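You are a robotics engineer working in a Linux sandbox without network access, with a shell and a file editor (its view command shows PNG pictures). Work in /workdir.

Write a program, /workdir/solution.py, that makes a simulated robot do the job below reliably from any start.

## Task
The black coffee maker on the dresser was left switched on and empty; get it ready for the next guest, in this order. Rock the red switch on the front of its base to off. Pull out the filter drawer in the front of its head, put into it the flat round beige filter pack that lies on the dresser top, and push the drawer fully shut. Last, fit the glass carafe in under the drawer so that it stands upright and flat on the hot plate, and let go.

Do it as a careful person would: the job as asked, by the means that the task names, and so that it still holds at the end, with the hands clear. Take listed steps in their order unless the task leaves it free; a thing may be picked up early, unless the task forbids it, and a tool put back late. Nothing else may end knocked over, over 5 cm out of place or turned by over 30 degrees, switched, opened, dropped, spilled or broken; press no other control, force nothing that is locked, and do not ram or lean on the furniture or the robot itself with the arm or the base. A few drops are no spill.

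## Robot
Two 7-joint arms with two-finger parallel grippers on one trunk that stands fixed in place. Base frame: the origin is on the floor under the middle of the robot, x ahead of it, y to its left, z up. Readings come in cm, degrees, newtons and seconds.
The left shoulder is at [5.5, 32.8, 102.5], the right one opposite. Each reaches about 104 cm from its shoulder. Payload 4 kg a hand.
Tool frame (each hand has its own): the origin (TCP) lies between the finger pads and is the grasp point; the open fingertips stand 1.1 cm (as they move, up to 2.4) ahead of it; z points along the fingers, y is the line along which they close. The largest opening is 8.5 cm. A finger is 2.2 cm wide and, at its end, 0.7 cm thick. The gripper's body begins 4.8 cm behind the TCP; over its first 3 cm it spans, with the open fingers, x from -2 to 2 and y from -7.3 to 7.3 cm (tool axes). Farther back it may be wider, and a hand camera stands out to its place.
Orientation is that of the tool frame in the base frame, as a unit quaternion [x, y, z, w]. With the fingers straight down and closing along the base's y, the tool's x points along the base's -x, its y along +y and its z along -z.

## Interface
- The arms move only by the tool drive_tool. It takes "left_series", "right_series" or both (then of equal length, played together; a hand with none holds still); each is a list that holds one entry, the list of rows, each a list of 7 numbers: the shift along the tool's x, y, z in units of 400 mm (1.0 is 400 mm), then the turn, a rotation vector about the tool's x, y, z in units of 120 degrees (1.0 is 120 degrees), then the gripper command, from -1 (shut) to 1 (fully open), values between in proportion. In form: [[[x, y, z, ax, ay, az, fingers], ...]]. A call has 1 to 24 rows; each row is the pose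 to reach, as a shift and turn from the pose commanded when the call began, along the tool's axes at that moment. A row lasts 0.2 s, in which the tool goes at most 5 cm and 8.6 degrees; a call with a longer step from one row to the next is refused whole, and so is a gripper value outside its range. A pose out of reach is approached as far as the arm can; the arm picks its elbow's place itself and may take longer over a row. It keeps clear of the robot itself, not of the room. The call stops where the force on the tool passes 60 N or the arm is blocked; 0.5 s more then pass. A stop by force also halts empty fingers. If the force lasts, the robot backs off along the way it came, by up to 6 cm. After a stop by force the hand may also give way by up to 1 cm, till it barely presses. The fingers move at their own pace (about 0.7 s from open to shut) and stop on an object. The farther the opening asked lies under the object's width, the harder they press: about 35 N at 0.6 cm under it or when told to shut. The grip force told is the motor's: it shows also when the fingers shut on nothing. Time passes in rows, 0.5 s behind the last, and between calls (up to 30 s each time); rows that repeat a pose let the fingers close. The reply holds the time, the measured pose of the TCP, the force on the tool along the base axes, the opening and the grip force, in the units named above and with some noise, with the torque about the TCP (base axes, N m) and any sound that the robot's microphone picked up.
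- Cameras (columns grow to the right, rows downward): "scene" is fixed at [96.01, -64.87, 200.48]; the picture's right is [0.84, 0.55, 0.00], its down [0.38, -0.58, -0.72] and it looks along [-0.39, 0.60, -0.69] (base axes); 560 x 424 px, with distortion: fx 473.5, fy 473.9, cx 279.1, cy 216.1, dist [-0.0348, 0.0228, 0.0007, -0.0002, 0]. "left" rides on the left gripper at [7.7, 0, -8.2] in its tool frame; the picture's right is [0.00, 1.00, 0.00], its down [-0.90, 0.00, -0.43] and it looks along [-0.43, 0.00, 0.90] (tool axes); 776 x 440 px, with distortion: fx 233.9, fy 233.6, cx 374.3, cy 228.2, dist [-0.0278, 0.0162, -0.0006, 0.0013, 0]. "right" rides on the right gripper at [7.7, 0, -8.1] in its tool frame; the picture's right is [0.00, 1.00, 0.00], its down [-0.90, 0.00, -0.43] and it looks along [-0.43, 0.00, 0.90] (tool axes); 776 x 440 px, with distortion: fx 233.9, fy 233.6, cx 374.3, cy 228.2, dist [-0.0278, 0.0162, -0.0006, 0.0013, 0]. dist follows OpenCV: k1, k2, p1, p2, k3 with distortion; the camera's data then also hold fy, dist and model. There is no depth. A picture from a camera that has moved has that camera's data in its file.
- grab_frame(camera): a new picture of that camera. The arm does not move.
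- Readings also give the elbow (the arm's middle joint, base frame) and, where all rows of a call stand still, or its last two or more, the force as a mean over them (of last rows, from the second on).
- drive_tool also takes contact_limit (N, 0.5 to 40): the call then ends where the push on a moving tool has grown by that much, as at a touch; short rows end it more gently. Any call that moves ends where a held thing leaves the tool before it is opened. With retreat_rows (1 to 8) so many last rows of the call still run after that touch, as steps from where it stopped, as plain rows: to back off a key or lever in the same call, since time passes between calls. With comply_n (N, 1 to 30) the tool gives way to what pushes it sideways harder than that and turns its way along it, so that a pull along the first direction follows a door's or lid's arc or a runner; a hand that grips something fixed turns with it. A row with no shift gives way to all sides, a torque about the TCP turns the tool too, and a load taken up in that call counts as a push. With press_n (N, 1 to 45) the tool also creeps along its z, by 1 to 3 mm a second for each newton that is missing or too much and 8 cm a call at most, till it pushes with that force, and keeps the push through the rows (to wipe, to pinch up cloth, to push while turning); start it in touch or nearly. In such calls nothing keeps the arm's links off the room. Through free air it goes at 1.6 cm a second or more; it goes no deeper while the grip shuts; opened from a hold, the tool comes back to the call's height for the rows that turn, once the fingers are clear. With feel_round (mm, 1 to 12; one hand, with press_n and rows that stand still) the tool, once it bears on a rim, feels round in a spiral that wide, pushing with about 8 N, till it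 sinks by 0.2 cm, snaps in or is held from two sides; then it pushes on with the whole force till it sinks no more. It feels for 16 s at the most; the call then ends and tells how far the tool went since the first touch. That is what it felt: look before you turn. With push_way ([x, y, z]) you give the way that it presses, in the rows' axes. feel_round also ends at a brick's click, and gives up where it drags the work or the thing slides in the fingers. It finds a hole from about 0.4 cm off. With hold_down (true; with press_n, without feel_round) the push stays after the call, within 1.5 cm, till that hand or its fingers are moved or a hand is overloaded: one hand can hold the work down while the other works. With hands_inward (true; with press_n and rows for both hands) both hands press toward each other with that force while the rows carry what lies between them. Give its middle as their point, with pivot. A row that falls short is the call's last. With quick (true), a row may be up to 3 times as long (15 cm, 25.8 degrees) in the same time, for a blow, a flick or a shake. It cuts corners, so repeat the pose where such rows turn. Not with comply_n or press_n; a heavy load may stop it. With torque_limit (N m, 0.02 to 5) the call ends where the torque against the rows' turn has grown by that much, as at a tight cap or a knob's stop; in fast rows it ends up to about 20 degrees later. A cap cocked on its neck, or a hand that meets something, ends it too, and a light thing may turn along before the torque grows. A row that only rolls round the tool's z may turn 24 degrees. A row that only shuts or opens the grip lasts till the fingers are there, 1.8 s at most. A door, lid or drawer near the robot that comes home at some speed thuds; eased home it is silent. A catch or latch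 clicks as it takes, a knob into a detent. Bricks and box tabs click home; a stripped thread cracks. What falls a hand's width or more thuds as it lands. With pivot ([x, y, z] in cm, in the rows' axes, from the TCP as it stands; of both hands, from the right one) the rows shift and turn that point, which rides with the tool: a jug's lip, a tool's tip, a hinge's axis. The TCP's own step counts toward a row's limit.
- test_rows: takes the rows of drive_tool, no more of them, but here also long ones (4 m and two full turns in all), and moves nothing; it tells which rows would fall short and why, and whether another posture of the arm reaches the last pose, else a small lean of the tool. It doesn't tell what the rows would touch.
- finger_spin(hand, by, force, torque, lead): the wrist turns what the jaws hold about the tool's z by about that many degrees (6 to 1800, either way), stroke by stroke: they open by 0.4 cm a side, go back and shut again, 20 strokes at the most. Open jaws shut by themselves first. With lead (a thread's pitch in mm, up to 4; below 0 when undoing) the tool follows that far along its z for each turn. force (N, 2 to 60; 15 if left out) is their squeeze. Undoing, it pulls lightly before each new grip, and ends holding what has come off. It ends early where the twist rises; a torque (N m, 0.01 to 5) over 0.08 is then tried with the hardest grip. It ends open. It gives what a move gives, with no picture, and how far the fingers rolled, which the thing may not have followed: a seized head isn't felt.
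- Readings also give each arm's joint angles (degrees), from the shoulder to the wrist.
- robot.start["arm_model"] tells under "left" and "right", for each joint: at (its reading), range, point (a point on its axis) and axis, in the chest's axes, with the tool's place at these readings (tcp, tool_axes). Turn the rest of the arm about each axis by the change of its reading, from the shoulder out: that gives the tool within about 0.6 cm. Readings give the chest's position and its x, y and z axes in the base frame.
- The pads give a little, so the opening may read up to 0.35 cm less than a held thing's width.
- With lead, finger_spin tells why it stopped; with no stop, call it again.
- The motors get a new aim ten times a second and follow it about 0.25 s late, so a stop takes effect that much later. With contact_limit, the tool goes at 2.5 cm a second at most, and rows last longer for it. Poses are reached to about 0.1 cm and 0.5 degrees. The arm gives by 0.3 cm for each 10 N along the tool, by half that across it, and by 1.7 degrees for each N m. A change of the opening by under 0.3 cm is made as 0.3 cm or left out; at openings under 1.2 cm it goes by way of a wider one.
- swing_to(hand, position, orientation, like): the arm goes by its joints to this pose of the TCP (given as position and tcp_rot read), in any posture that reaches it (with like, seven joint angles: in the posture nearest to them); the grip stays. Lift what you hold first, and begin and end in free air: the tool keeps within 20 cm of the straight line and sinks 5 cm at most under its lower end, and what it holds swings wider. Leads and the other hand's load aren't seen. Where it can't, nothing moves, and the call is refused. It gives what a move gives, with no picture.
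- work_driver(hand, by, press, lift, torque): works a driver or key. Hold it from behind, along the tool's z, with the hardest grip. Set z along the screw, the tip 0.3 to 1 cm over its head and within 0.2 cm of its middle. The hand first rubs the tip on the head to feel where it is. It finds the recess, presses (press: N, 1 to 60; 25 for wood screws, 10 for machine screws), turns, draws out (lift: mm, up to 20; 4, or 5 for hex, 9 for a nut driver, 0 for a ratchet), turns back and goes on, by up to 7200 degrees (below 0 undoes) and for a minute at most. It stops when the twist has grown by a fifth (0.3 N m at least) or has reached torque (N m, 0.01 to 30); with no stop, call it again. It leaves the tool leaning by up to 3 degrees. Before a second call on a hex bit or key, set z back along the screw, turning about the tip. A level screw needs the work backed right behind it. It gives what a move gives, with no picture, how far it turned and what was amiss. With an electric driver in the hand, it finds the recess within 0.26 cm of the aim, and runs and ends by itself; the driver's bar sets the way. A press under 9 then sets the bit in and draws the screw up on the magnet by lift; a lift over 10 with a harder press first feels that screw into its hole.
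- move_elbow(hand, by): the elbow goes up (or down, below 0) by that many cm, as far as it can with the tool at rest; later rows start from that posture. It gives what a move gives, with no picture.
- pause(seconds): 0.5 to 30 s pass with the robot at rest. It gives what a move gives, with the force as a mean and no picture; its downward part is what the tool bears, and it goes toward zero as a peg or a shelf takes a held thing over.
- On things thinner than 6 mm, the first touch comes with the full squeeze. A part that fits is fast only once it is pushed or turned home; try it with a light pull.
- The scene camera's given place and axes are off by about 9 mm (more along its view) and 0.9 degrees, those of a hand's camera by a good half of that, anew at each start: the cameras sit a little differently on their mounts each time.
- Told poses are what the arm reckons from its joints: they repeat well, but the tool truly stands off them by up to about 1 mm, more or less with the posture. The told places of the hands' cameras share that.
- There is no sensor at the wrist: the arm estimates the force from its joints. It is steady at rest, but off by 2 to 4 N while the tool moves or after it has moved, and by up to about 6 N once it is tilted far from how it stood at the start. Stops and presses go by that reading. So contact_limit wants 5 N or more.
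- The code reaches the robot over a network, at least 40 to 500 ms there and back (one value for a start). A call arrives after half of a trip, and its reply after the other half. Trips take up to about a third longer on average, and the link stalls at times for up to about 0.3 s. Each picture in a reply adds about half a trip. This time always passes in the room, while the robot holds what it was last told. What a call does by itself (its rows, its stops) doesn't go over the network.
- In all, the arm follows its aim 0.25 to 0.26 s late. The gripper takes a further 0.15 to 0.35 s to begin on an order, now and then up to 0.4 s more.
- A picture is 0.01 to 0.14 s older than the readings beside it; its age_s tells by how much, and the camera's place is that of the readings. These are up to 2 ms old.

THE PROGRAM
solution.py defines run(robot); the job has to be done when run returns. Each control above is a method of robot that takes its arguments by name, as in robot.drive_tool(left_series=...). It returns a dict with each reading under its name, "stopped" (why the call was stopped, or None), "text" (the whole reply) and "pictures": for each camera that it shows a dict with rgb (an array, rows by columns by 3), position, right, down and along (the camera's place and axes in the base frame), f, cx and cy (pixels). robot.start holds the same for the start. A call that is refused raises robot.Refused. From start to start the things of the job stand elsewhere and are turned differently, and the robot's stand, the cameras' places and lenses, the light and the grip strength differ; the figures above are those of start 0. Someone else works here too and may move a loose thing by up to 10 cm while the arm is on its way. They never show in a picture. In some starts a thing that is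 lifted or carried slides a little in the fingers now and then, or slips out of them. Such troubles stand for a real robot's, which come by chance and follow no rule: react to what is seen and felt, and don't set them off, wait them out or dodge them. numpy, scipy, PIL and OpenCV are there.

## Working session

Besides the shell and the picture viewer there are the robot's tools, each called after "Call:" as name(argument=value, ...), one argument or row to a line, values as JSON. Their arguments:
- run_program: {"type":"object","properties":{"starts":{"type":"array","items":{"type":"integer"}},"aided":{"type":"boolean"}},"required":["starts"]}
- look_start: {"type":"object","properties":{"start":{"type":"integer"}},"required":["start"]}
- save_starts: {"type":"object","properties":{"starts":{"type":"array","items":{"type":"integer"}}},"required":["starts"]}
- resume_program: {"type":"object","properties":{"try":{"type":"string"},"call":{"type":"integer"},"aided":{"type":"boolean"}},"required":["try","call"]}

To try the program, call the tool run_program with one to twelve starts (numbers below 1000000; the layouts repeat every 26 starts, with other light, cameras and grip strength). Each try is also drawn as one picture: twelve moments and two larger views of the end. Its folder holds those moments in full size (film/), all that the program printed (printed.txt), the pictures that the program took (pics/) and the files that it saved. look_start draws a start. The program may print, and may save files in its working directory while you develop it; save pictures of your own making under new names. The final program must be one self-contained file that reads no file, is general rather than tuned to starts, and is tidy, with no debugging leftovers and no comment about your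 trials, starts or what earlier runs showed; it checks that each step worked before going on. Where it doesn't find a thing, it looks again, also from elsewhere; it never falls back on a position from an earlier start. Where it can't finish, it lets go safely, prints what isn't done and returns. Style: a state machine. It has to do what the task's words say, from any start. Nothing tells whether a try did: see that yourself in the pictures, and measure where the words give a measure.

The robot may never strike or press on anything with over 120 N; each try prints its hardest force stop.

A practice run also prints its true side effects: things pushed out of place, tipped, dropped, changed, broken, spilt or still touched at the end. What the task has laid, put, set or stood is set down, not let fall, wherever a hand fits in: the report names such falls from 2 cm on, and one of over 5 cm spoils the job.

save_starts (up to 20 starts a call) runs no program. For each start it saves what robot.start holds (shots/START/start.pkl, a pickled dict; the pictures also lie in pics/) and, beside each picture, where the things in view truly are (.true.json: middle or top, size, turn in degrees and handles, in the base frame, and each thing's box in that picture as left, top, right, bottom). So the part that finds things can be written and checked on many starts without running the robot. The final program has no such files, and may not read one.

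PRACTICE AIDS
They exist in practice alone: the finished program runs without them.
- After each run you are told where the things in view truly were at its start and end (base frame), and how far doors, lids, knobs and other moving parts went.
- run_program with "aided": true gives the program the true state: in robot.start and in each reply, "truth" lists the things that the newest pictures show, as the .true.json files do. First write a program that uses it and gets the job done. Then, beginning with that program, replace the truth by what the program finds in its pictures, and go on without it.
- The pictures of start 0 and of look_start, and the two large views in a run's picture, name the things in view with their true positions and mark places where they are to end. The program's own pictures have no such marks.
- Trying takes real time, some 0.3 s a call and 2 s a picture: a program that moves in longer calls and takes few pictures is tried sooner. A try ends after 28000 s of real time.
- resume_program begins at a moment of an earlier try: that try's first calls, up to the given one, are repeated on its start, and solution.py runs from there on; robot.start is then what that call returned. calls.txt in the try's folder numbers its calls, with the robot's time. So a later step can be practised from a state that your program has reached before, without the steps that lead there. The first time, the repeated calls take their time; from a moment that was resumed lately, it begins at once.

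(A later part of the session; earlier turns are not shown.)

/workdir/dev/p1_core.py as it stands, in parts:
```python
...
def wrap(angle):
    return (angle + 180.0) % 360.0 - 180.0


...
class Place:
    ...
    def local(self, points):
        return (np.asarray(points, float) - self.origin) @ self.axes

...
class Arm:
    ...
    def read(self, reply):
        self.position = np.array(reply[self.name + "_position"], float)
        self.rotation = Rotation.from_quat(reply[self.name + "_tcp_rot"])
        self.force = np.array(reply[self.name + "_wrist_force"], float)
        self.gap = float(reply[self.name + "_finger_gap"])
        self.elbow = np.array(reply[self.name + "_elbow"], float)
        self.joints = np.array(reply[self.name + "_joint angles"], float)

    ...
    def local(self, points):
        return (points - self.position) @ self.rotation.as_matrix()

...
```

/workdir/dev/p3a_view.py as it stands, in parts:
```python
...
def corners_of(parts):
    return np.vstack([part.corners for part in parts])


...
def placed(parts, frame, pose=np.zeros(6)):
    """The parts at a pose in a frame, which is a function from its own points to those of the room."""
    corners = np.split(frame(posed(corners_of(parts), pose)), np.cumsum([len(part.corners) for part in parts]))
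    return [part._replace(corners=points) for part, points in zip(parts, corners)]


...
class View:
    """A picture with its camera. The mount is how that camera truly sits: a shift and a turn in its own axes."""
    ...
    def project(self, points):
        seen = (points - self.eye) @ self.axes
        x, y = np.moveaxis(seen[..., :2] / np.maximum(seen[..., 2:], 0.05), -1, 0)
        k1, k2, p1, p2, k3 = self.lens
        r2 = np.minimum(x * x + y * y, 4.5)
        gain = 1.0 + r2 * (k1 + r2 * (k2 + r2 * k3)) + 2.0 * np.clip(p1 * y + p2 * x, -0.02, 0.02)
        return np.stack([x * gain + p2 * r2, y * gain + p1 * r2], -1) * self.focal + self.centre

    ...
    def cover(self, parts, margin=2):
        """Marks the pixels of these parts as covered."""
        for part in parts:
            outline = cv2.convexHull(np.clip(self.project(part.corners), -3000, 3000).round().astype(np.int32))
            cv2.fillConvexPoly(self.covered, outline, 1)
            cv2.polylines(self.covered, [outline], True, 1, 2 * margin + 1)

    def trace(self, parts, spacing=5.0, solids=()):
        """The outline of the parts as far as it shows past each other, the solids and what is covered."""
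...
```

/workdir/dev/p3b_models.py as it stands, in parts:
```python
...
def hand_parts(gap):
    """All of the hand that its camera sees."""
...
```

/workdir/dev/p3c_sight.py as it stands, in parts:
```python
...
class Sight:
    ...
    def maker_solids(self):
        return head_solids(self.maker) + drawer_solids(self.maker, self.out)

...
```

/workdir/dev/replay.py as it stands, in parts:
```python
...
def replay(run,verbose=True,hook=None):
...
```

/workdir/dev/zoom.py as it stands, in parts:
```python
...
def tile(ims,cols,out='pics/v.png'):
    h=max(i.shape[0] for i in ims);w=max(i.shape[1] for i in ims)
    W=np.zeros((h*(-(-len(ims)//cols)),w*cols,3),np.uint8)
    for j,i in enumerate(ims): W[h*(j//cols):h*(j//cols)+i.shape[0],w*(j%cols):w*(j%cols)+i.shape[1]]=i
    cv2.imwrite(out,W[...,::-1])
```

```bash
cd /workdir/dev && cat log.py stub.py lab.py replay.py stats.py show.py
```

```text
import pickle, inspect, warnings
warnings.filterwarnings('ignore', 'Gimbal')
_LOG = open('log.txt', 'w', buffering=1)
def log(*a): print(*a, file=_LOG)
_read = Arm.read
def _logread(self, reply):
    _read(self, reply)
    who = [f.function for f in inspect.stack(0)[1:7] if f.function not in ('drive', 'move', 'go', '_logread', 'follow')][:2]
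    extra = ' | '.join(l[:130] for l in reply['text'].split('\n') if not l.startswith(('left_', 'right_', 't:', 'chest')) and 'allow a turn' not in l and 'stops so far' not in l)
    log('%s %5.1f %-22s %s F%s g%.2f q%s %s' % (self.name[0], reply['t'], '<'.join(who), np.round(pose_of(self.position, self.rotation), 2).tolist(), self.force.tolist(), self.gap, self.joints.round().astype(int).tolist(), 'e%s %s' % (self.elbow.round().astype(int).tolist(), extra)))
Arm.read = _logread
_n = [0]
ARMS = {}
def snap(robot, cam, tag='', **extra):
    rep = robot.grab_frame(camera=cam); pic = rep['pictures'][cam]
    if cam in ARMS: extra.update(position=ARMS[cam].position, quat=ARMS[cam].rotation.as_quat(), gap=ARMS[cam].gap, opening=ARMS[cam].opening)
    pickle.dump({'pic': pic, 'rep': {k: v for k, v in rep.items() if k != 'pictures'}, 'cam': cam, **extra}, open(f'snap_{_n[0]:02d}_{tag}.pkl', 'wb')); _n[0] += 1
    return rep
KNOWN = {}
def truth(robot, cam='scene', tag='', say=False):
    if robot:
        rep = snap(robot, cam, tag) if cam else robot.start
        KNOWN.update({t['name']: t for t in rep.get('truth', [])})
    d = KNOWN; h = d['coffee maker hot plate']; c = d['coffee carafe']; p = d['regular coffee filter pack']
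    maker = Place(np.array(h['top']) - [0, 0, 2.5], h['yaw'] + 90)
    car = Place(np.array(c['centre']) - [0, 0, 4.9] + 2.08 * level(c['yaw']), c['yaw'])
    pack = Place(np.array(p['centre']) - [0, 0, .7])
    line = ('TRUTH', tag, 'maker', maker.origin, maker.yaw, d.get('coffee maker', {}).get('tilt'), 'sw', d['coffee maker switch']['now'], 'dr', d['coffee maker filter drawer']['now'], 'pack', maker.local(pack.origin).round(2), p['tilt'], 'car', maker.local(car.origin).round(2), car.yaw, c['tilt'])
    log(*line)
    if say: print(*line)
    return maker, pack, car


class Sight:
    def __init__(self, robot):
        self.robot = robot; self.maker = self.pack = self.carafe = None; self.out = 0.; self.lamp_on = None; self.seen = set(); self.cal = set()
        KNOWN.update({t['name']: t for t in robot.start['truth']})
    def calibrated(self, arm): return arm.name in self.cal
    def take_hold(self, arm): pass
    def begin_calibration(self, arm): pass
    def end_calibration(self, arm): self.cal.add(arm.name)
    def look(self, arm, held=None):
        name = arm if isinstance(arm, str) else arm.name
        if name != 'scene': ARMS[name] = arm
        who = [f.function for f in inspect.stack(0)[2:6] if f.function not in ('look', 'look_from')][0]
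        rep = snap(self.robot, name, who, held=held)
        names = {t['name'] for t in rep['truth']}
        KNOWN.update({t['name']: t for t in rep['truth']})
        M, P, C = truth(None, None, who)
        self.seen = {k for k, n in (('pack', 'regular coffee filter pack'), ('carafe', 'coffee carafe'), ('maker', 'coffee maker hot plate')) if n in names}
        if 'maker' in self.seen or self.maker: self.maker = M
        if 'pack' in self.seen: self.pack = P
        if 'carafe' in self.seen: self.carafe = C
        self.out = KNOWN['coffee maker filter drawer']['now']; self.lamp_on = KNOWN['coffee maker switch']['now'] > 0
        self.lean = KNOWN['coffee carafe']['tilt']
import sys,glob,pickle,os,time,warnings
warnings.filterwarnings('ignore','Gimbal');warnings.filterwarnings('ignore','Optimal rot')
os.chdir('/workdir');sys.path.insert(0,'dev')
for _f in ('p0_head','p1_core','p2_shapes','p3a_view','p3b_models','p3c_sight'):
    if os.path.exists(f'dev/{_f}.py'): exec(compile(open(f'dev/{_f}.py').read(),_f,'exec'))
from zoom import zoom,tile
np.set_printoptions(suppress=True,precision=2,linewidth=200)
def snaps(run):
    """snapshots with the truth (carried forward)"""
    K={};out=[]
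    for f in sorted(glob.glob(f'runs/{run}/snap_*.pkl'),key=lambda f:int(f.split('snap_')[1].split('_')[0])):
        d=pickle.load(open(f,'rb'));d['file']=f;d['tag']=f.split('snap_')[1][:-4];d['run']=run
        T={t['name']:t for t in d['rep'].get('truth',[])};K.update(T);d['names']=set(T);d['K']=dict(K);out.append(d)
    for d in reversed(out):
        K={**K,**d['K']};d['K']=K
        if 'coffee carafe' not in K or 'coffee maker hot plate' not in K: continue
        h=K['coffee maker hot plate'];c=K['coffee carafe'];p=K.get('regular coffee filter pack')
        d['M']=Place(np.array(h['top'])-[0,0,2.5],h['yaw']+90);d['C']=Place(np.array(c['centre'])-[0,0,4.9]+2.08*level(c['yaw']),c['yaw']);d['P']=p and Place(np.array(p['centre'])-[0,0,.7])
        d['out']=K['coffee maker filter drawer']['now'];d['on']=K['coffee maker switch']['now']>0;d['tilt']=c['tilt']
        if 'quat' in d: d['tool']=(lambda p,R:(lambda x:p+R.apply(x)))(d['position'],Rotation.from_quat(d['quat']))
    return out
def overlay(view,parts,box_=None,s=3,solids=(),gam=.6,spacing=5.):
    tr=view.trace(parts,spacing,solids);c=corners_of(parts);px,o=view.across(tr.blend@c,tr.ahead@c)
    H,W=view.covered.shape
    if box_ is None:
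        lo=px.min(0)-12;hi=px.max(0)+12;box_=(int(max(lo[0],0)),int(max(lo[1],0)),int(min(hi[0],W)),int(min(hi[1],H)))
    if s>20: s=s/max(box_[2]-box_[0],box_[3]-box_[1])
    im=zoom(np.clip(view.rgb,0,255),box_,s,gam,1000)
    for p,n in zip(px,o):
        q=(p-box_[:2]+.5)*s;cv2.circle(im,tuple((q*8).astype(int)),8,(0,255,0),-1,cv2.LINE_AA,3)
    return im
exec(open('/workdir/dev/lab.py').read())
class R:
    def grab_frame(s,camera): return {'pictures':{camera:s.d['pic']}}
def replay(run,verbose=True,hook=None):
    r=R();S=Sight(r);arm=Arm.__new__(Arm);L=snaps(run);prev=None;rows=[]
    for i,d in enumerate(L):
        r.d=d;tag=d['tag'][3:].lstrip('_');held=d.get('held')
        if d['cam']!='scene': arm.name=d['cam'];arm.position=d['position'];arm.rotation=Rotation.from_quat(d['quat']);arm.gap=d['gap']
        if tag=='calibrate' and S.survey is None: S.survey=[];cal=d['cam']
        if tag!='calibrate' and S.survey is not None: S.calibrated.add(cal);S.survey=None
        M=d['M']
        if tag=='slide_drawer' and d['gap']<6: S.out=d['out']+(.2 if 0<d['out']<10 else 0)
        if held=='pack': arm.load=np.column_stack([arm.local(d['P'].at(rings((2.8,.7),count=12))),np.full(12,.9)])
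        if prev and prev.get('held')=='pack' and not held and M.local(d['P'].origin)[2]>10: S.pack=Place(M.at([-d['out'],0,14.7]))
        if prev and prev.get('held')=='carafe' and not held: S.carafe=Place(d['C'].origin+[.3,.2,0],d['C'].yaw)
        if held=='carafe' and prev.get('held')!='carafe':
            a2=Arm.__new__(Arm);a2.rotation=Rotation.from_quat(prev['quat']);a2.position=prev['position']+a2.rotation.apply([0,0,3.4]);S.take_hold(a2)
        S.pack_quality=S.carafe_quality=S.quality=S.handle_quality=0;S.glow=None
        t=time.time();S.look(None if d['cam']=='scene' else arm,held);t=time.time()-t
        S.lean=0;ce=S.carafe and np.r_[S.carafe.origin-d['C'].origin,wrap(S.carafe.yaw-d['C'].yaw)]
        if held=='carafe':
            H=arm.at(S.hang);S.lean=math.degrees(math.acos(min(1,H[3,2]-H[0,2])));ce[:3]=H[0]+np.array([-2.08,0,4.9])@(H[1:]-H[0])-d['K']['coffee carafe']['centre']
        f=lambda v:'['+' '.join('%5.2f'%x for x in v)+']'
        row=dict(run=run,tag=d['tag'],cam=d['cam'],seen=set(S.seen),t=t,mq=S.quality,pq=S.pack_quality,cq=S.carafe_quality,cal=d['cam'] in S.calibrated,held=held,glow=S.glow,on=d['on'],names=d['names'],tilt=d['tilt'],lean=S.lean,
            me=S.maker and np.r_[M.local(S.maker.origin),wrap(S.maker.yaw-M.yaw),S.out-d['out']],pe=S.pack and d['P'] and (S.pack.origin-d['P'].origin),ce=ce,hq=S.handle_quality,
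            pd=d['P'] and np.linalg.norm(d['P'].origin-d['pic']['position']),cd=np.linalg.norm(d['C'].origin-d['pic']['position']))
        rows.append(row)
        if verbose: print(d['tag'][:14].ljust(14),d['cam'][0],'M%.2f'%S.quality,f(row['me']) if 'maker' in S.seen else '-'*31,'P%.2f'%S.pack_quality,f(row['pe'][:2]) if 'pack' in S.seen else '-'*13,'C%.2f'%S.carafe_quality,f(row['ce']) if 'carafe' in S.seen else '-'*25,S.glow and int(S.glow),'%.1fs'%t,'%.0f/%.0f'%(S.lean,d['tilt']) if held=='carafe' else '',flush=True)
        if hook: hook(S,d,arm)
        prev=d
    if verbose: print(S.mounts)
    return rows
if __name__=='__main__':
    for run in sys.argv[1:]: replay(run)
import os;os.environ['OMP_NUM_THREADS']='1';os.environ['OPENBLAS_NUM_THREADS']='1'
__name__='x';exec(open('/workdir/dev/replay.py').read());cv2.setNumThreads(1)
import multiprocessing as mp
__name__='__main__'
def job(run):
    try: return replay(run,False)
    except Exception as e:
        import traceback;print(run,traceback.format_exc()[-600:]);return []
runs=sys.argv[1:] or ['020_start%d'%i for i in(3,6,7,9,10,24)]+['018_start17','018_start22','019_start6','016_start5','016_start19']
with mp.get_context('fork').Pool(2) as p: rows=sum(p.map(job,runs,1),[])
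pickle.dump(rows,open('/tmp/rows.pkl','wb'))
def nm(r): return (r['run']+' '+r['tag'][:16]+' '+r['cam'][0])
C=[r for r in rows if r['cal']]
E=np.array([r['me'] for r in C if 'maker' in r['seen']]);print('maker',len(E),'mean',E.mean(0),'sd',E.std(0),'max',np.abs(E).max(0))
for key,n,e in(('pack','pq','pe'),('carafe','cq','ce')):
    A=[r for r in C if key in r['seen'] and not r['held'] and r[e] is not None and r['tilt']<2];E=np.array([r[e] for r in A]);ok=np.hypot(E[:,0],E[:,1])<1.5
    near=np.array([r[key[0]+'d']<22 for r in A])&ok
    print(key,len(E),'sd',E[ok].std(0),'max',np.abs(E[ok]).max(0),'near mean',E[near].mean(0),'max',np.abs(E[near]).max(0))
    q=np.array([r[n] for r in rows if key not in r['seen'] and (key=='pack' or 'glass' not in r['seen'])]);print('  unseen q',np.percentile(q,[50,90,99]),'seen q',np.percentile([r[n] for r in A],[0,2,10,50]))
for r in rows:
    m=[];tag=r['tag'][3:].lstrip('_')
    if r['me'] is not None and (np.abs(r['me'])>np.array([.35,.35,.25,1.2,.5])*(1 if r['cal'] else 4)).any(): m.append(f"M {r['me']} q{r['mq']:.2f}")
    if 'maker' not in r['seen'] and tag not in('close_in','search','lower_pack','slide_carafe_in','set_carafe_down','set_carafe_aside'): m.append(f"M unseen q{r['mq']:.2f}")
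    if 'pack' in r['seen'] and r['pe'] is not None and np.abs(r['pe']).max()>(.45 if r['cal'] else 2): m.append(f"P {r['pe']} q{r['pq']:.2f}")
    if 'carafe' in r['seen'] and (r['tilt']<2 or r['held']) and (np.abs(r['ce'])>np.array([.45,.45,.4,6])*(1 if r['cal'] else 4)).any(): m.append(f"C {r['ce']} q{r['cq']:.2f} h{r['hq']:.2f}")
    if tag=='close_in' and not r['seen']&{'pack','carafe'}: m.append(f"nothing {r['pq']:.2f} {r['cq']:.2f} {r['hq']:.2f}")
    if r['held']=='carafe' and ('carafe' not in r['seen'] or abs(r['lean']-r['tilt'])>2): m.append(f"held q{r['cq']:.2f} lean {r['lean']:.0f}/{r['tilt']}")
    if tag=='set_carafe_down' and 'glass' not in r['seen']: m.append(f"C unseen {r['cq']:.2f}")
    if tag=='lower_pack' and not r['held'] and 'pack' not in r['seen']: m.append(f"P unseen {r['pq']:.2f}")
    if m: print(nm(r),*m)
print('glow on',np.percentile([r['glow'] for r in rows if r['glow'] and r['on']],[0,5,50]),'off',np.percentile([r['glow'] for r in rows if r['glow'] and not r['on']],[50,95,100]),'time',np.percentile([r['t'] for r in rows],[50,95,100]))
print('handle',np.percentile([r['hq'] for r in rows if r['tag'].endswith('close_in') and r['cd']<32 and r['hq'] and abs(r['ce'][3])<3],[0,5,25,50]))
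__name__='x';exec(open('/workdir/dev/replay.py').read())
ims=[]
for a in sys.argv[1:]:
    run,ns=a.split(':');ns=[int(n) for n in ns.split(',')]
    def hook(S,d,arm):
        if int(d['tag'].split('_')[0]) in ns:
            v=View(d['pic'],S.mounts[d['cam']]);v.cover(placed(hand_parts(arm.gap),arm.at));im=(255*(d['pic']['rgb']/255.)**.7).astype(np.uint8).copy()
            car=placed(S.hold,arm.at,S.slip) if d.get('held')=='carafe' else S.carafe and placed(CARAFE_PARTS,S.carafe.at)
            for parts,sol,col in((placed(maker_parts(S.out),S.maker.at),S.carafe_solids(),(0,255,0)),(car,S.maker_solids(),(0,200,255)),(S.pack and placed(PACK_PARTS,S.pack.at),[],(255,0,255))):
                if parts:
                    tr=v.trace(parts,5.,sol)
                    for p in v.project(tr.blend@corners_of(parts)): cv2.circle(im,tuple((p*8).astype(int)),7,col,-1,cv2.LINE_AA,3)
            cv2.putText(im,run+' '+d['tag'],(5,430),0,.5,(0,255,0));ims.append(im)
    replay(run,False,hook)
tile(ims,2)
```

```bash
cd /workdir/dev && sed -n 322,360p p4_job.py; cat fake.py; cat zoom.py sheet.py
```

```text
    def tab_grasp(self, maker, out, pitch):
        return aim(maker.at([TAB_FRONT + 1.9 - out, 0.0, TAB_HEIGHT]), (maker.yaw, pitch, 0.0),
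                   (0.0, 0.0, finger_tip(TAB_WIDTH)))

    def slide_drawer(self, goal):
        """Takes the drawer by its tab and draws it to one of its stops, in stages, watching that the machine stays."""
        sight = self.sight

        def rate(arm, pitch):
            way = [self.tab_grasp(sight.maker, out, pitch) for out in (0.0, DRAWER_TRAVEL + STAND_OFF)]
            return arm.clearance(way, self.obstacles(arm, "drawer", "head"), gap=TAB_GAP), abs(pitch - 12.0) / 20.0
        pitch, = self.take_turn(self.best([(12,), (20,), (28,)], rate), "take the drawer's tab")
        arm = self.arm
        self.travel(self.tab_grasp(sight.maker, sight.out + STAND_OFF, pitch), TAB_GAP)
        self.look()
        stood = sight.maker
        arm.go(self.tab_grasp(stood, sight.out, pitch), step=1.5)
        arm.grip(0.0)
        if abs(arm.gap - TAB_WIDTH) > 0.6:
            raise Setback("the fingers missed the drawer's tab")
        stops = np.linspace(sight.out, goal + 0.35 if goal else -0.75, 4)
        for before, out in zip(stops, stops[1:]):
            # The machine is light: weight on the tab keeps it from sliding, but too much would tip it forward.
            weight = np.interp(out, (3.0, DRAWER_TRAVEL), (8.0, 3.0)) if out > before else 9.0
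            arm.bear_along(self.tab_grasp(stood, out, pitch), weight + self.extra_weight)
            sight.out = float(np.clip(out, 0.0, DRAWER_TRAVEL))
            self.look()
            slid = stood.local(sight.maker.origin)[0]
            if abs(slid) > 1.5:
                arm.go(shifted(arm.pose, -slid * level(stood.yaw)), step=0.5)
                sight.maker, self.extra_weight = stood, min(self.extra_weight + 2.0, 6.0)
                raise Setback("the machine slides instead of its drawer")
        arm.grip(TAB_GAP)
        arm.move(self.tab_grasp(stood, goal + STAND_OFF, pitch))
        arm.trim()

    def open_drawer(self):
        self.slide_drawer(DRAWER_TRAVEL)
        self.look()
"""Kinematic stand-in for the robot: checks the planning on all layouts without the simulator."""
import sys,pickle,time,os,numpy as np
os.chdir('/tmp')
src=''.join(open('/workdir/dev/'+f).read() for f in('p0_head.py','p1_core.py','p2_shapes.py','p4_job.py'))
exec(src)
sys.path.insert(0,'/workdir/dev')
from kin import Kin
import warnings; warnings.filterwarnings('ignore')
class Fake:
    class Refused(Exception): pass
    def __init__(s,n,jit=None):
        s.start=pickle.load(open(f'/workdir/shots/{n}/start.pkl','rb'))
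        import json,glob
        d={t['name']:t for t in json.load(open(glob.glob(f'/workdir/shots/{n}/**/*scene.true.json',recursive=True)[0]))['things']} if 0 else {t['name']:t for t in load_truth(n)}
        h=d['coffee maker hot plate'];c=d['coffee carafe'];p=d['regular coffee filter pack']
        s.M=Place(np.array(h['top'])-[0,0,2.5],h['yaw']+90);s.C=Place(np.array(c['centre'])-[0,0,4.9]+2.08*level(c['yaw']),c['yaw']);s.P=Place(np.array(p['centre'])-[0,0,.7])
        if jit is not None:
            rng=np.random.default_rng(jit*100+n)
            for _ in range(1000):
                P=Place(s.P.origin+level(rng.uniform(0,360))*rng.uniform(0,10)*(jit%2));C=Place(s.C.origin+level(rng.uniform(0,360))*rng.uniform(3,10)*(1-jit%2),s.C.yaw+(rng.uniform(0,360) if jit>=10 else 0))
                ob=base_solids(s.M)+room_solids(s.M);pl,cl=s.M.local(P.origin),s.M.local(C.origin)
                if min(o.distance(P.origin+UP) for o in ob+glass_solids(C))>4.5 and min(o.distance(C.origin+UP) for o in ob)>6 and min(o.distance(C.at([-8.6,0,2])) for o in ob)>1.5 and pl[0]>-24 and cl[0]>-23.5 and cl[1]>-37: s.P,s.C=P,C;break
        s.r=dict(s.start);s.out=0;s.on=True;s.job=None;s.held=None;s.ev=[];s.rows=0;s.minc=9
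        s.K={h:Kin(s.start['arm_model'][h]) for h in HANDS};s.q={h:np.radians(s.start[h+'_joint angles']) for h in HANDS};s.Q=[];s.calls=0;s.elb=0;s.heldcalls={'P':0,'C':0,'D':0}
    def note(s,h):
        e=s.K[h].fk(s.q[h])[2][3];s.Q.append(np.r_[np.degrees(s.q[h]),e[2],abs(e[1])]);return e
    def reply(s,h,p,R,gap=None,text=''):
        s.r[h+'_position']=p;s.r[h+'_tcp_rot']=R.as_quat();s.r['text']=text;s.r['stopped']=None;s.calls+=1
        if s.held:s.heldcalls[s.held[0]]+=1
        if gap is not None:s.r[h+'_finger_gap']=gap
        s.r[h+'_elbow']=s.note(h);s.r[h+'_joint angles']=np.degrees(s.q[h])
        return dict(s.r)
    def move_elbow(s,hand,by):
        k=s.K[hand];q=s.q[hand];p,R,P,A=k.fk(q);goal=P[3][2]+by;s.elb+=1
        for _ in range(150):
            pp,RR,P,A=k.fk(q);n=np.linalg.svd(np.vstack([np.cross(A,pp-P).T/100,A.T]))[2][-1]
            dz=np.cross(A[:3],P[3]-P[:3])[:,2]@n[:3]
            q2,ok=k.ik(p,R,q+.04*n*np.sign(dz*by),margin=0,it=5);z=k.fk(q2)[2][3][2]
            if not ok or (z-P[3][2])*by<=0:break
            q=q2
            if (z-goal)*by>0:break
        s.q[hand]=q;return s.reply(hand,np.array(s.r[hand+'_position']),Rotation.from_quat(s.r[hand+'_tcp_rot']))
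    def swing_to(s,hand,position,orientation,like):
        R=Rotation.from_quat(orientation);s.q[hand],ok=s.K[hand].ik(np.array(position),R.as_matrix(),np.radians(like));assert ok
        s.ev.append('sw') if len(s.ev) else s.Q.clear();return s.reply(hand,np.array(position),R)
    def step(s,h,p,R):
        k=s.K[h];q=s.q[h];R=R.as_matrix()
        for it in range(12):
            pp,RR,P,A=k.fk(q);e=np.r_[(p-pp)/100,Rotation.from_matrix(R@RR.T).as_rotvec()]
            if np.abs(e).max()<1.5e-3:break
            J=np.vstack([np.cross(A,pp-P).T/100,A.T]);free=np.ones(7)
            for _ in range(2):
                Jf=J*free;dq=Jf.T@np.linalg.solve(Jf@Jf.T+1e-5*np.eye(6),e);blk=(q+dq<k.lo)|(q+dq>k.hi)
                if not blk.any():break
                free[blk]=0
            q=np.clip(q+dq*min(1,.15/np.abs(dq).max()),k.lo,k.hi)
        s.q[h]=q;s.note(h);return np.abs(e).max()<8e-3
    def drive_tool(s,**k):
        h='left' if 'left_series' in k else 'right';rows=np.array(k[h+'_series'][0]);s.rows+=len(rows)
        st=np.diff(np.vstack([np.zeros(7),rows]),axis=0);assert np.linalg.norm(st[:,:3],axis=1).max()*40<5 and np.linalg.norm(st[:,3:6],axis=1).max()*120<8.6
        p0=np.array(s.r[h+'_position']);R0=Rotation.from_quat(s.r[h+'_tcp_rot']);r=rows[-1]
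        text=''
        for r in rows:
            if not s.step(h,p0+R0.apply(r[:3]*40),R0*Rotation.from_rotvec(r[3:6]*120,degrees=True)): text='out of reach';s.ev.append('OOR%s'%np.degrees(s.q[h]).round().astype(int));break
        p=p0+R0.apply(r[:3]*40);R=R0*Rotation.from_rotvec(r[3:6]*120,degrees=True);gap=(r[6]+1)/2*8.5

        tip=p+R.apply([0,0,1.5]);l=s.M.local(tip)
        if s.held and s.held[2]==h:
            n,w=s.held[:2]
            if gap>w:
                if n=='P' and s.M.local(s.P.origin)[2]>10:s.P=Place(np.r_[s.P.origin[:2],s.M.origin[2]+14.7])
                s.held=None
            else:
                gap=w
                if n=='P':s.P=Place(p+R.apply(s.held[3]))
                elif n=='C':s.C=Place(p+R.apply(s.held[3]),pose_of(p,R)[3]+s.held[4])
                else:s.out=float(np.clip(-5.9-l[0],0,10))
        elif gap<s.r[h+'_finger_gap']-.2:
            if gap<7 and np.linalg.norm(tip-s.P.origin)<2:s.held=('P',7.1,h,R.inv().apply(s.P.origin-p));gap=7.1;s.ev.append('P'+h[0]+'%d/%d'%tuple(pose_of(p,R)[3:5].round()))
            elif gap<1 and min(np.linalg.norm(tip-s.C.at(HANDLE_GRIP)),np.linalg.norm(tip-s.C.at([-7.25,0,9])))<1:s.held=('C',1.15,h,R.inv().apply(s.C.origin-p),s.C.yaw-pose_of(p,R)[3]);gap=1.15;s.ev.append('C'+h[0]+'%d/%d s%d'%(*pose_of(p,R)[3:5].round(),round(wrap(-s.held[4]))))
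            elif gap<5 and np.linalg.norm(l-[-5.9-s.out,0,17.2])<1.5:s.held=('D',5,h);gap=5;s.ev.append('D'+h[0])
        if not s.held and gap<.1:
            if np.linalg.norm(l-[-7.5,-4,2.9])<1.3 and s.on:s.on=False;s.ev.append('S'+h[0]+'%d'%pose_of(p,R)[3].round())
            if 0:s.out=min(s.out,max(0,-7.8-l[0]-.9))
        if s.held and s.held[0]=='P' and abs(l[2]-17.5)<1.5 and abs(l[0]+10)<2 and s.ev[-1][0]!='E':s.ev.append('E%d/%d'%tuple(pose_of(p,R)[3:5].round()))
        return s.reply(h,p,R,gap,text)
def load_truth(n):
    import json,glob
    j=json.load(open(glob.glob(f'/workdir/shots/{n}/**/*scene*.true.json',recursive=True)[0]))
    return j if isinstance(j,list) else j['things']
class Sight:
    def __init__(s,r): s.r=r;s.maker=s.pack=s.carafe=None;s.out=0;s.seen=set();s.cal=set();s.looks=0
    def calibrated(s,a):return a.name in s.cal
    lean=0
    def take_hold(s,a):pass
    def begin_calibration(s,a):s.n=s.looks
    def end_calibration(s,a):s.cal.add(a.name);s.r.ev.append('cal%s%d'%(a.name[0],s.looks-s.n))
    def look(s,a,held=None):
        r=s.r;s.maker,s.pack,s.carafe,s.out,s.lamp_on=r.M,r.P,r.C,r.out,r.on;s.seen={'pack','carafe','maker'};s.looks+=1;s.grip_shift=np.zeros(3)
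if __name__=='__main__':
    jit=int(sys.argv[1]) if len(sys.argv)>1 and sys.argv[1]!='-' else None
    for n in (map(int,sys.argv[2:]) if len(sys.argv)>2 else range(26)):
        r=Fake(n,jit);pl=r.M.local(r.P.origin)[:2].round();cl=r.M.local(r.C.origin)[:2].round();cy=round(wrap(r.C.yaw-r.M.yaw));r.job=Job(r);t=time.time()
        import io,contextlib
        o=io.StringIO()
        with contextlib.redirect_stdout(o): r.job.run()
        Q=np.array(r.Q).round().astype(int)
        if os.environ.get('Q'): print(n,'q1',Q[:,0].min(),Q[:,0].max(),'q2',Q[:,1].min(),'q3',Q[:,2].min(),Q[:,2].max(),'q5',abs(Q[:,4]).max(),'q6',Q[:,5].min(),Q[:,5].max(),'q7',abs(Q[:,6]).max(),'ez',Q[:,7].min(),'ey',Q[:,8].min(),'calls',r.calls,r.elb,r.heldcalls['P'],r.heldcalls['C'],o.getvalue().replace('The coffee maker is ready.\n','').replace('\n',' / ')[:80],[e for e in r.ev if 'OOR' in e][:1],flush=True);continue
        print(n,pl,cl,cy,' '.join(r.ev),'y%d'%wrap(r.C.yaw-r.M.yaw),'| %d looks %.0fs %.0fs'%(r.job.sight.looks,r.rows*.2,time.time()-t),o.getvalue().replace('The coffee maker is ready.\n','').replace('\n',' / ')[:260],flush=True)
import sys,pickle,numpy as np,cv2
def zoom(rgb,box,s,gam=.6,step=10):
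    x0,y0,x1,y1=box
    im=(255*(rgb[y0:y1,x0:x1]/255.)**gam).astype(np.uint8)
    im=cv2.resize(im,None,fx=s,fy=s,interpolation=cv2.INTER_CUBIC)
    for x in range(-(-x0//step)*step,x1,step):
        u=int((x-x0+.5)*s); cv2.line(im,(u,0),(u,6),(0,255,0))
        if x%(2*step)==0: cv2.putText(im,str(x),(u-12,18),0,.38,(0,255,0))
    for y in range(-(-y0//step)*step,y1,step):
        v=int((y-y0+.5)*s); cv2.line(im,(0,v),(6,v),(0,255,0))
        if y%(2*step)==0: cv2.putText(im,str(y),(8,v+4),0,.38,(0,255,0))
    return im
def tile(ims,cols,out='pics/v.png'):
    h=max(i.shape[0] for i in ims);w=max(i.shape[1] for i in ims)
    W=np.zeros((h*(-(-len(ims)//cols)),w*cols,3),np.uint8)
    for j,i in enumerate(ims): W[h*(j//cols):h*(j//cols)+i.shape[0],w*(j%cols):w*(j%cols)+i.shape[1]]=i
    cv2.imwrite(out,W[...,::-1])
import sys,glob,pickle
from PIL import Image,ImageDraw
def sheet(files,out,cols=2,crop=None,scale=1):
    ims=[]
    for f in files:
        im=Image.fromarray(pickle.load(open(f,'rb'))['pic']['rgb']) if f.endswith('pkl') else Image.open(f).convert('RGB')
        if crop: im=im.crop(crop)
        if scale!=1: im=im.resize((int(im.width*scale),int(im.height*scale)),Image.LANCZOS)
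        ImageDraw.Draw(im).text((4,4),f[-34:],fill=(0,255,0)); ims.append(im)
    w=max(i.width for i in ims);h=max(i.height for i in ims)
    W=Image.new('RGB',(w*cols,h*((len(ims)+cols-1)//cols)))
    for j,im in enumerate(ims): W.paste(im,(w*(j%cols),h*(j//cols)))
    W.save(out)
if __name__=='__main__':
    import argparse
    a=argparse.ArgumentParser();a.add_argument('f',nargs='+');a.add_argument('-o',default='pics/v.png');a.add_argument('-c',type=int,default=2);a.add_argument('-s',type=float,default=1);a.add_argument('--crop',default=None)
    a=a.parse_args();sheet(a.f,a.o,a.c,a.crop and tuple(map(int,a.crop.split(','))),a.s)
```

```bash
cd /workdir && OMP_NUM_THREADS=1 timeout 300 python dev/replay.py 020_start6 2>&1 | head -50; ls runs; ls shots | head -40
```

```text
00_find_maker  l M0.63 [ 0.16  0.11  0.14  0.60  0.00] P0.84 [ 0.16  0.09] C0.51 ------------------------- 206 1.6s 
01_find_maker  r M0.55 [ 0.29  0.53  0.18  0.40  0.00] P0.78 [ 0.13  0.45] C0.45 ------------------------- 204 0.9s 
02_calibrate   l M0.75 [ 0.21 -0.15 -0.06  0.23  0.00] P1.00 [ 0.13 -0.05] C0.56 ------------------------- 197 0.4s 
03_calibrate   l M0.73 [ 0.06  0.01  0.04 -0.01  0.00] P1.00 [ 0.05  0.07] C0.32 ------------------------- 215 0.4s 
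04_calibrate   l M0.81 [ 0.05  0.00  0.01  0.06  0.00] P0.96 [-0.00  0.02] C0.24 ------------------------- 248 0.3s 
05_switch_off  l M0.84 [ 0.05 -0.00  0.01  0.03  0.00] P0.27 ------------- C0.19 ------------------------- None 0.5s 
06_switch_off  l M0.74 [-0.01 -0.01  0.01  0.10  0.00] P0.23 ------------- C0.67 ------------------------- 254 0.5s 
07_switch_off  l M0.76 [-0.01  0.00  0.01  0.10  0.00] P0.33 ------------- C0.68 ------------------------- 36 0.5s 
08_slide_drawe l M0.82 [ 0.03  0.01  0.01 -0.00  0.00] P0.36 ------------- C0.00 ------------------------- 35 0.5s 
09_slide_drawe l M0.80 [ 0.09 -0.02  0.01 -0.27 -0.47] P0.31 ------------- C0.22 ------------------------- None 0.4s 
10_slide_drawe l M0.73 [ 0.07  0.05  0.01 -0.20  0.20] P0.35 ------------- C0.24 ------------------------- 43 0.5s 
11_slide_drawe l M0.66 [ 0.12 -0.01  0.01 -0.04  0.00] P0.27 ------------- C0.23 ------------------------- None 0.5s 
12_open_drawer l M0.74 [ 0.06  0.01  0.01  0.08  0.00] P0.99 [ 0.01 -0.01] C0.24 ------------------------- 37 0.4s 
13_close_in    l M0.75 [ 0.00  0.04  0.01  0.35  0.00] P1.02 [-0.00  0.01] C0.61 ------------------------- 36 0.4s 
14_close_in    l M0.70 [-0.04  0.07  0.01  0.04  0.00] P1.02 [-0.01  0.01] C0.39 ------------------------- 45 0.3s 
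15_close_in    l M0.68 [-0.01  0.09  0.01 -0.33  0.00] P1.03 [ 0.01  0.00] C0.18 ------------------------- 33 0.3s 
16_lower_pack  l M0.48 ------------------------------- P0.00 ------------- C0.00 ------------------------- None 0.0s 
17_lower_pack  l M0.49 [ 0.05  0.13  0.01 -0.42  0.00] P1.04 [ 0.01 -0.01] C0.25 ------------------------- None 0.6s 
18_slide_drawe l M0.67 [ 0.06 -0.01  0.01  0.05  0.00] P0.80 [ 0.39  0.16] C0.21 ------------------------- 42 0.6s 
19_slide_drawe l M0.66 [ 0.08  0.03  0.01 -0.09  0.20] P0.33 ------------- C0.23 ------------------------- 37 0.5s 
20_slide_drawe l M0.82 [ 0.13 -0.03  0.01 -0.12 -0.83] P0.31 ------------- C0.18 ------------------------- None 0.5s 
21_slide_drawe l M0.85 [-0.00 -0.02  0.01  0.03  0.00] P0.34 ------------- C0.24 ------------------------- None 0.5s 
22_shut_drawer l M0.78 [ 0.03  0.01  0.01 -0.06  0.00] P0.33 ------------- C0.58 ------------------------- 43 0.7s 
23_calibrate   r M0.73 [ 0.26  0.25 -0.10  0.15  0.00] P0.40 ------------- C0.28 ------------------------- 56 0.6s 
24_calibrate   r M0.71 [ 0.08 -0.01 -0.06  0.29  0.00] P0.42 ------------- C0.31 ------------------------- 49 0.7s 
25_calibrate   r M0.78 [ 0.14  0.01 -0.17  0.17  0.00] P0.35 ------------- C0.24 ------------------------- 57 0.6s 
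26_close_in    r M0.53 ------------------------------- P0.39 ------------- C0.49 ------------------------- None 0.4s 
27_close_in    r M0.53 ------------------------------- P0.36 ------------- C0.44 ------------------------- None 0.4s 
Traceback (most recent call last):
  File "/workdir/dev/replay.py", line 34, in <module>
    for run in sys.argv[1:]: replay(run)
                             ~~~~~~^^^^^
  File "/workdir/dev/replay.py", line 17, in replay
    a2=Arm.__new__(Arm);a2.rotation=Rotation.from_quat(prev['quat']);a2.position=prev['position']+a2.rotation.apply([0,0,3.4]);S.take_hold(a2)
                                                                                                                               ~~~~~~~~~~~^^^^
  File "p3c_sight", line 133, in take_hold
AttributeError: 'NoneType' object has no attribute 'at'
004_start0
005_start0
006_start0
007_start0
008_start7
009_start7
010_start7
011_start7
012_start7
013_start0
013_start10
013_start22
013_start6
014_start10
015_start1
015_start10
015_start2
015_start22
016_start10
016_start17
016_start19
016_start3
016_start5
016_start6
017_start3
018_start17
018_start22
018_start3
019_start3
019_start6
020_start10
020_start24
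020_start3
020_start6
020_start7
020_start9
0
1
10
11
12
13
14
15
16
17
18
19
2
20
21
22
23
24
25
3
4
5
6
7
8
9
```

```bash
cd /workdir && cat > dev/showt.py <<'EOF'
__name__='x';exec(open('/workdir/dev/replay.py').read())
# overlays of the TRUE carafe (cyan) on chosen snaps
ims=[]
class Stop(Exception): pass
for a in sys.argv[1:]:
    run,ns=a.split(':');ns=[int(n) for n in ns.split(',')]
    def hook(S,d,arm):
        n=int(d['tag'].split('_')[0])
        if n in ns:
            v=View(d['pic'],S.mounts[d['cam']]);v.cover(placed(hand_parts(arm.gap),arm.at));im=(255*(d['pic']['rgb']/255.)**.7).astype(np.uint8).copy()
            parts=placed(CARAFE_PARTS,d['C'].at);tr=v.trace(parts,5.,S.maker_solids())
            px=v.project(tr.blend@corners_of(parts))
            for p in px: cv2.circle(im,tuple((p*8).astype(int)),6,(0,255,255),-1,cv2.LINE_AA,3)
            cv2.putText(im,run+' '+d['tag'],(5,430),0,.5,(0,255,0));ims.append(im)
            print(d['tag'],d['M'].local(d['C'].origin),wrap(d['C'].yaw-d['M'].yaw),d['tilt'])
        if n>=max(ns): raise Stop
    try: replay(run,False,hook)
    except Stop: pass
tile(ims,2)
EOF
OMP_NUM_THREADS=1 python dev/showt.py 020_start6:0,2,6,13,26,27
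```

```text
00_find_maker [-19.68 -10.03   0.  ] 109.0 0
02_calibrate [-19.68 -10.03   0.  ] 109.0 0
06_switch_off [-19.68 -10.03   0.  ] 109.0 0
13_close_in [-19.48 -10.03   0.  ] 109.0 0
26_close_in [-19.58 -10.03   0.  ] 109.0 0
27_close_in [-19.58 -10.03   0.  ] 109.0 0
```

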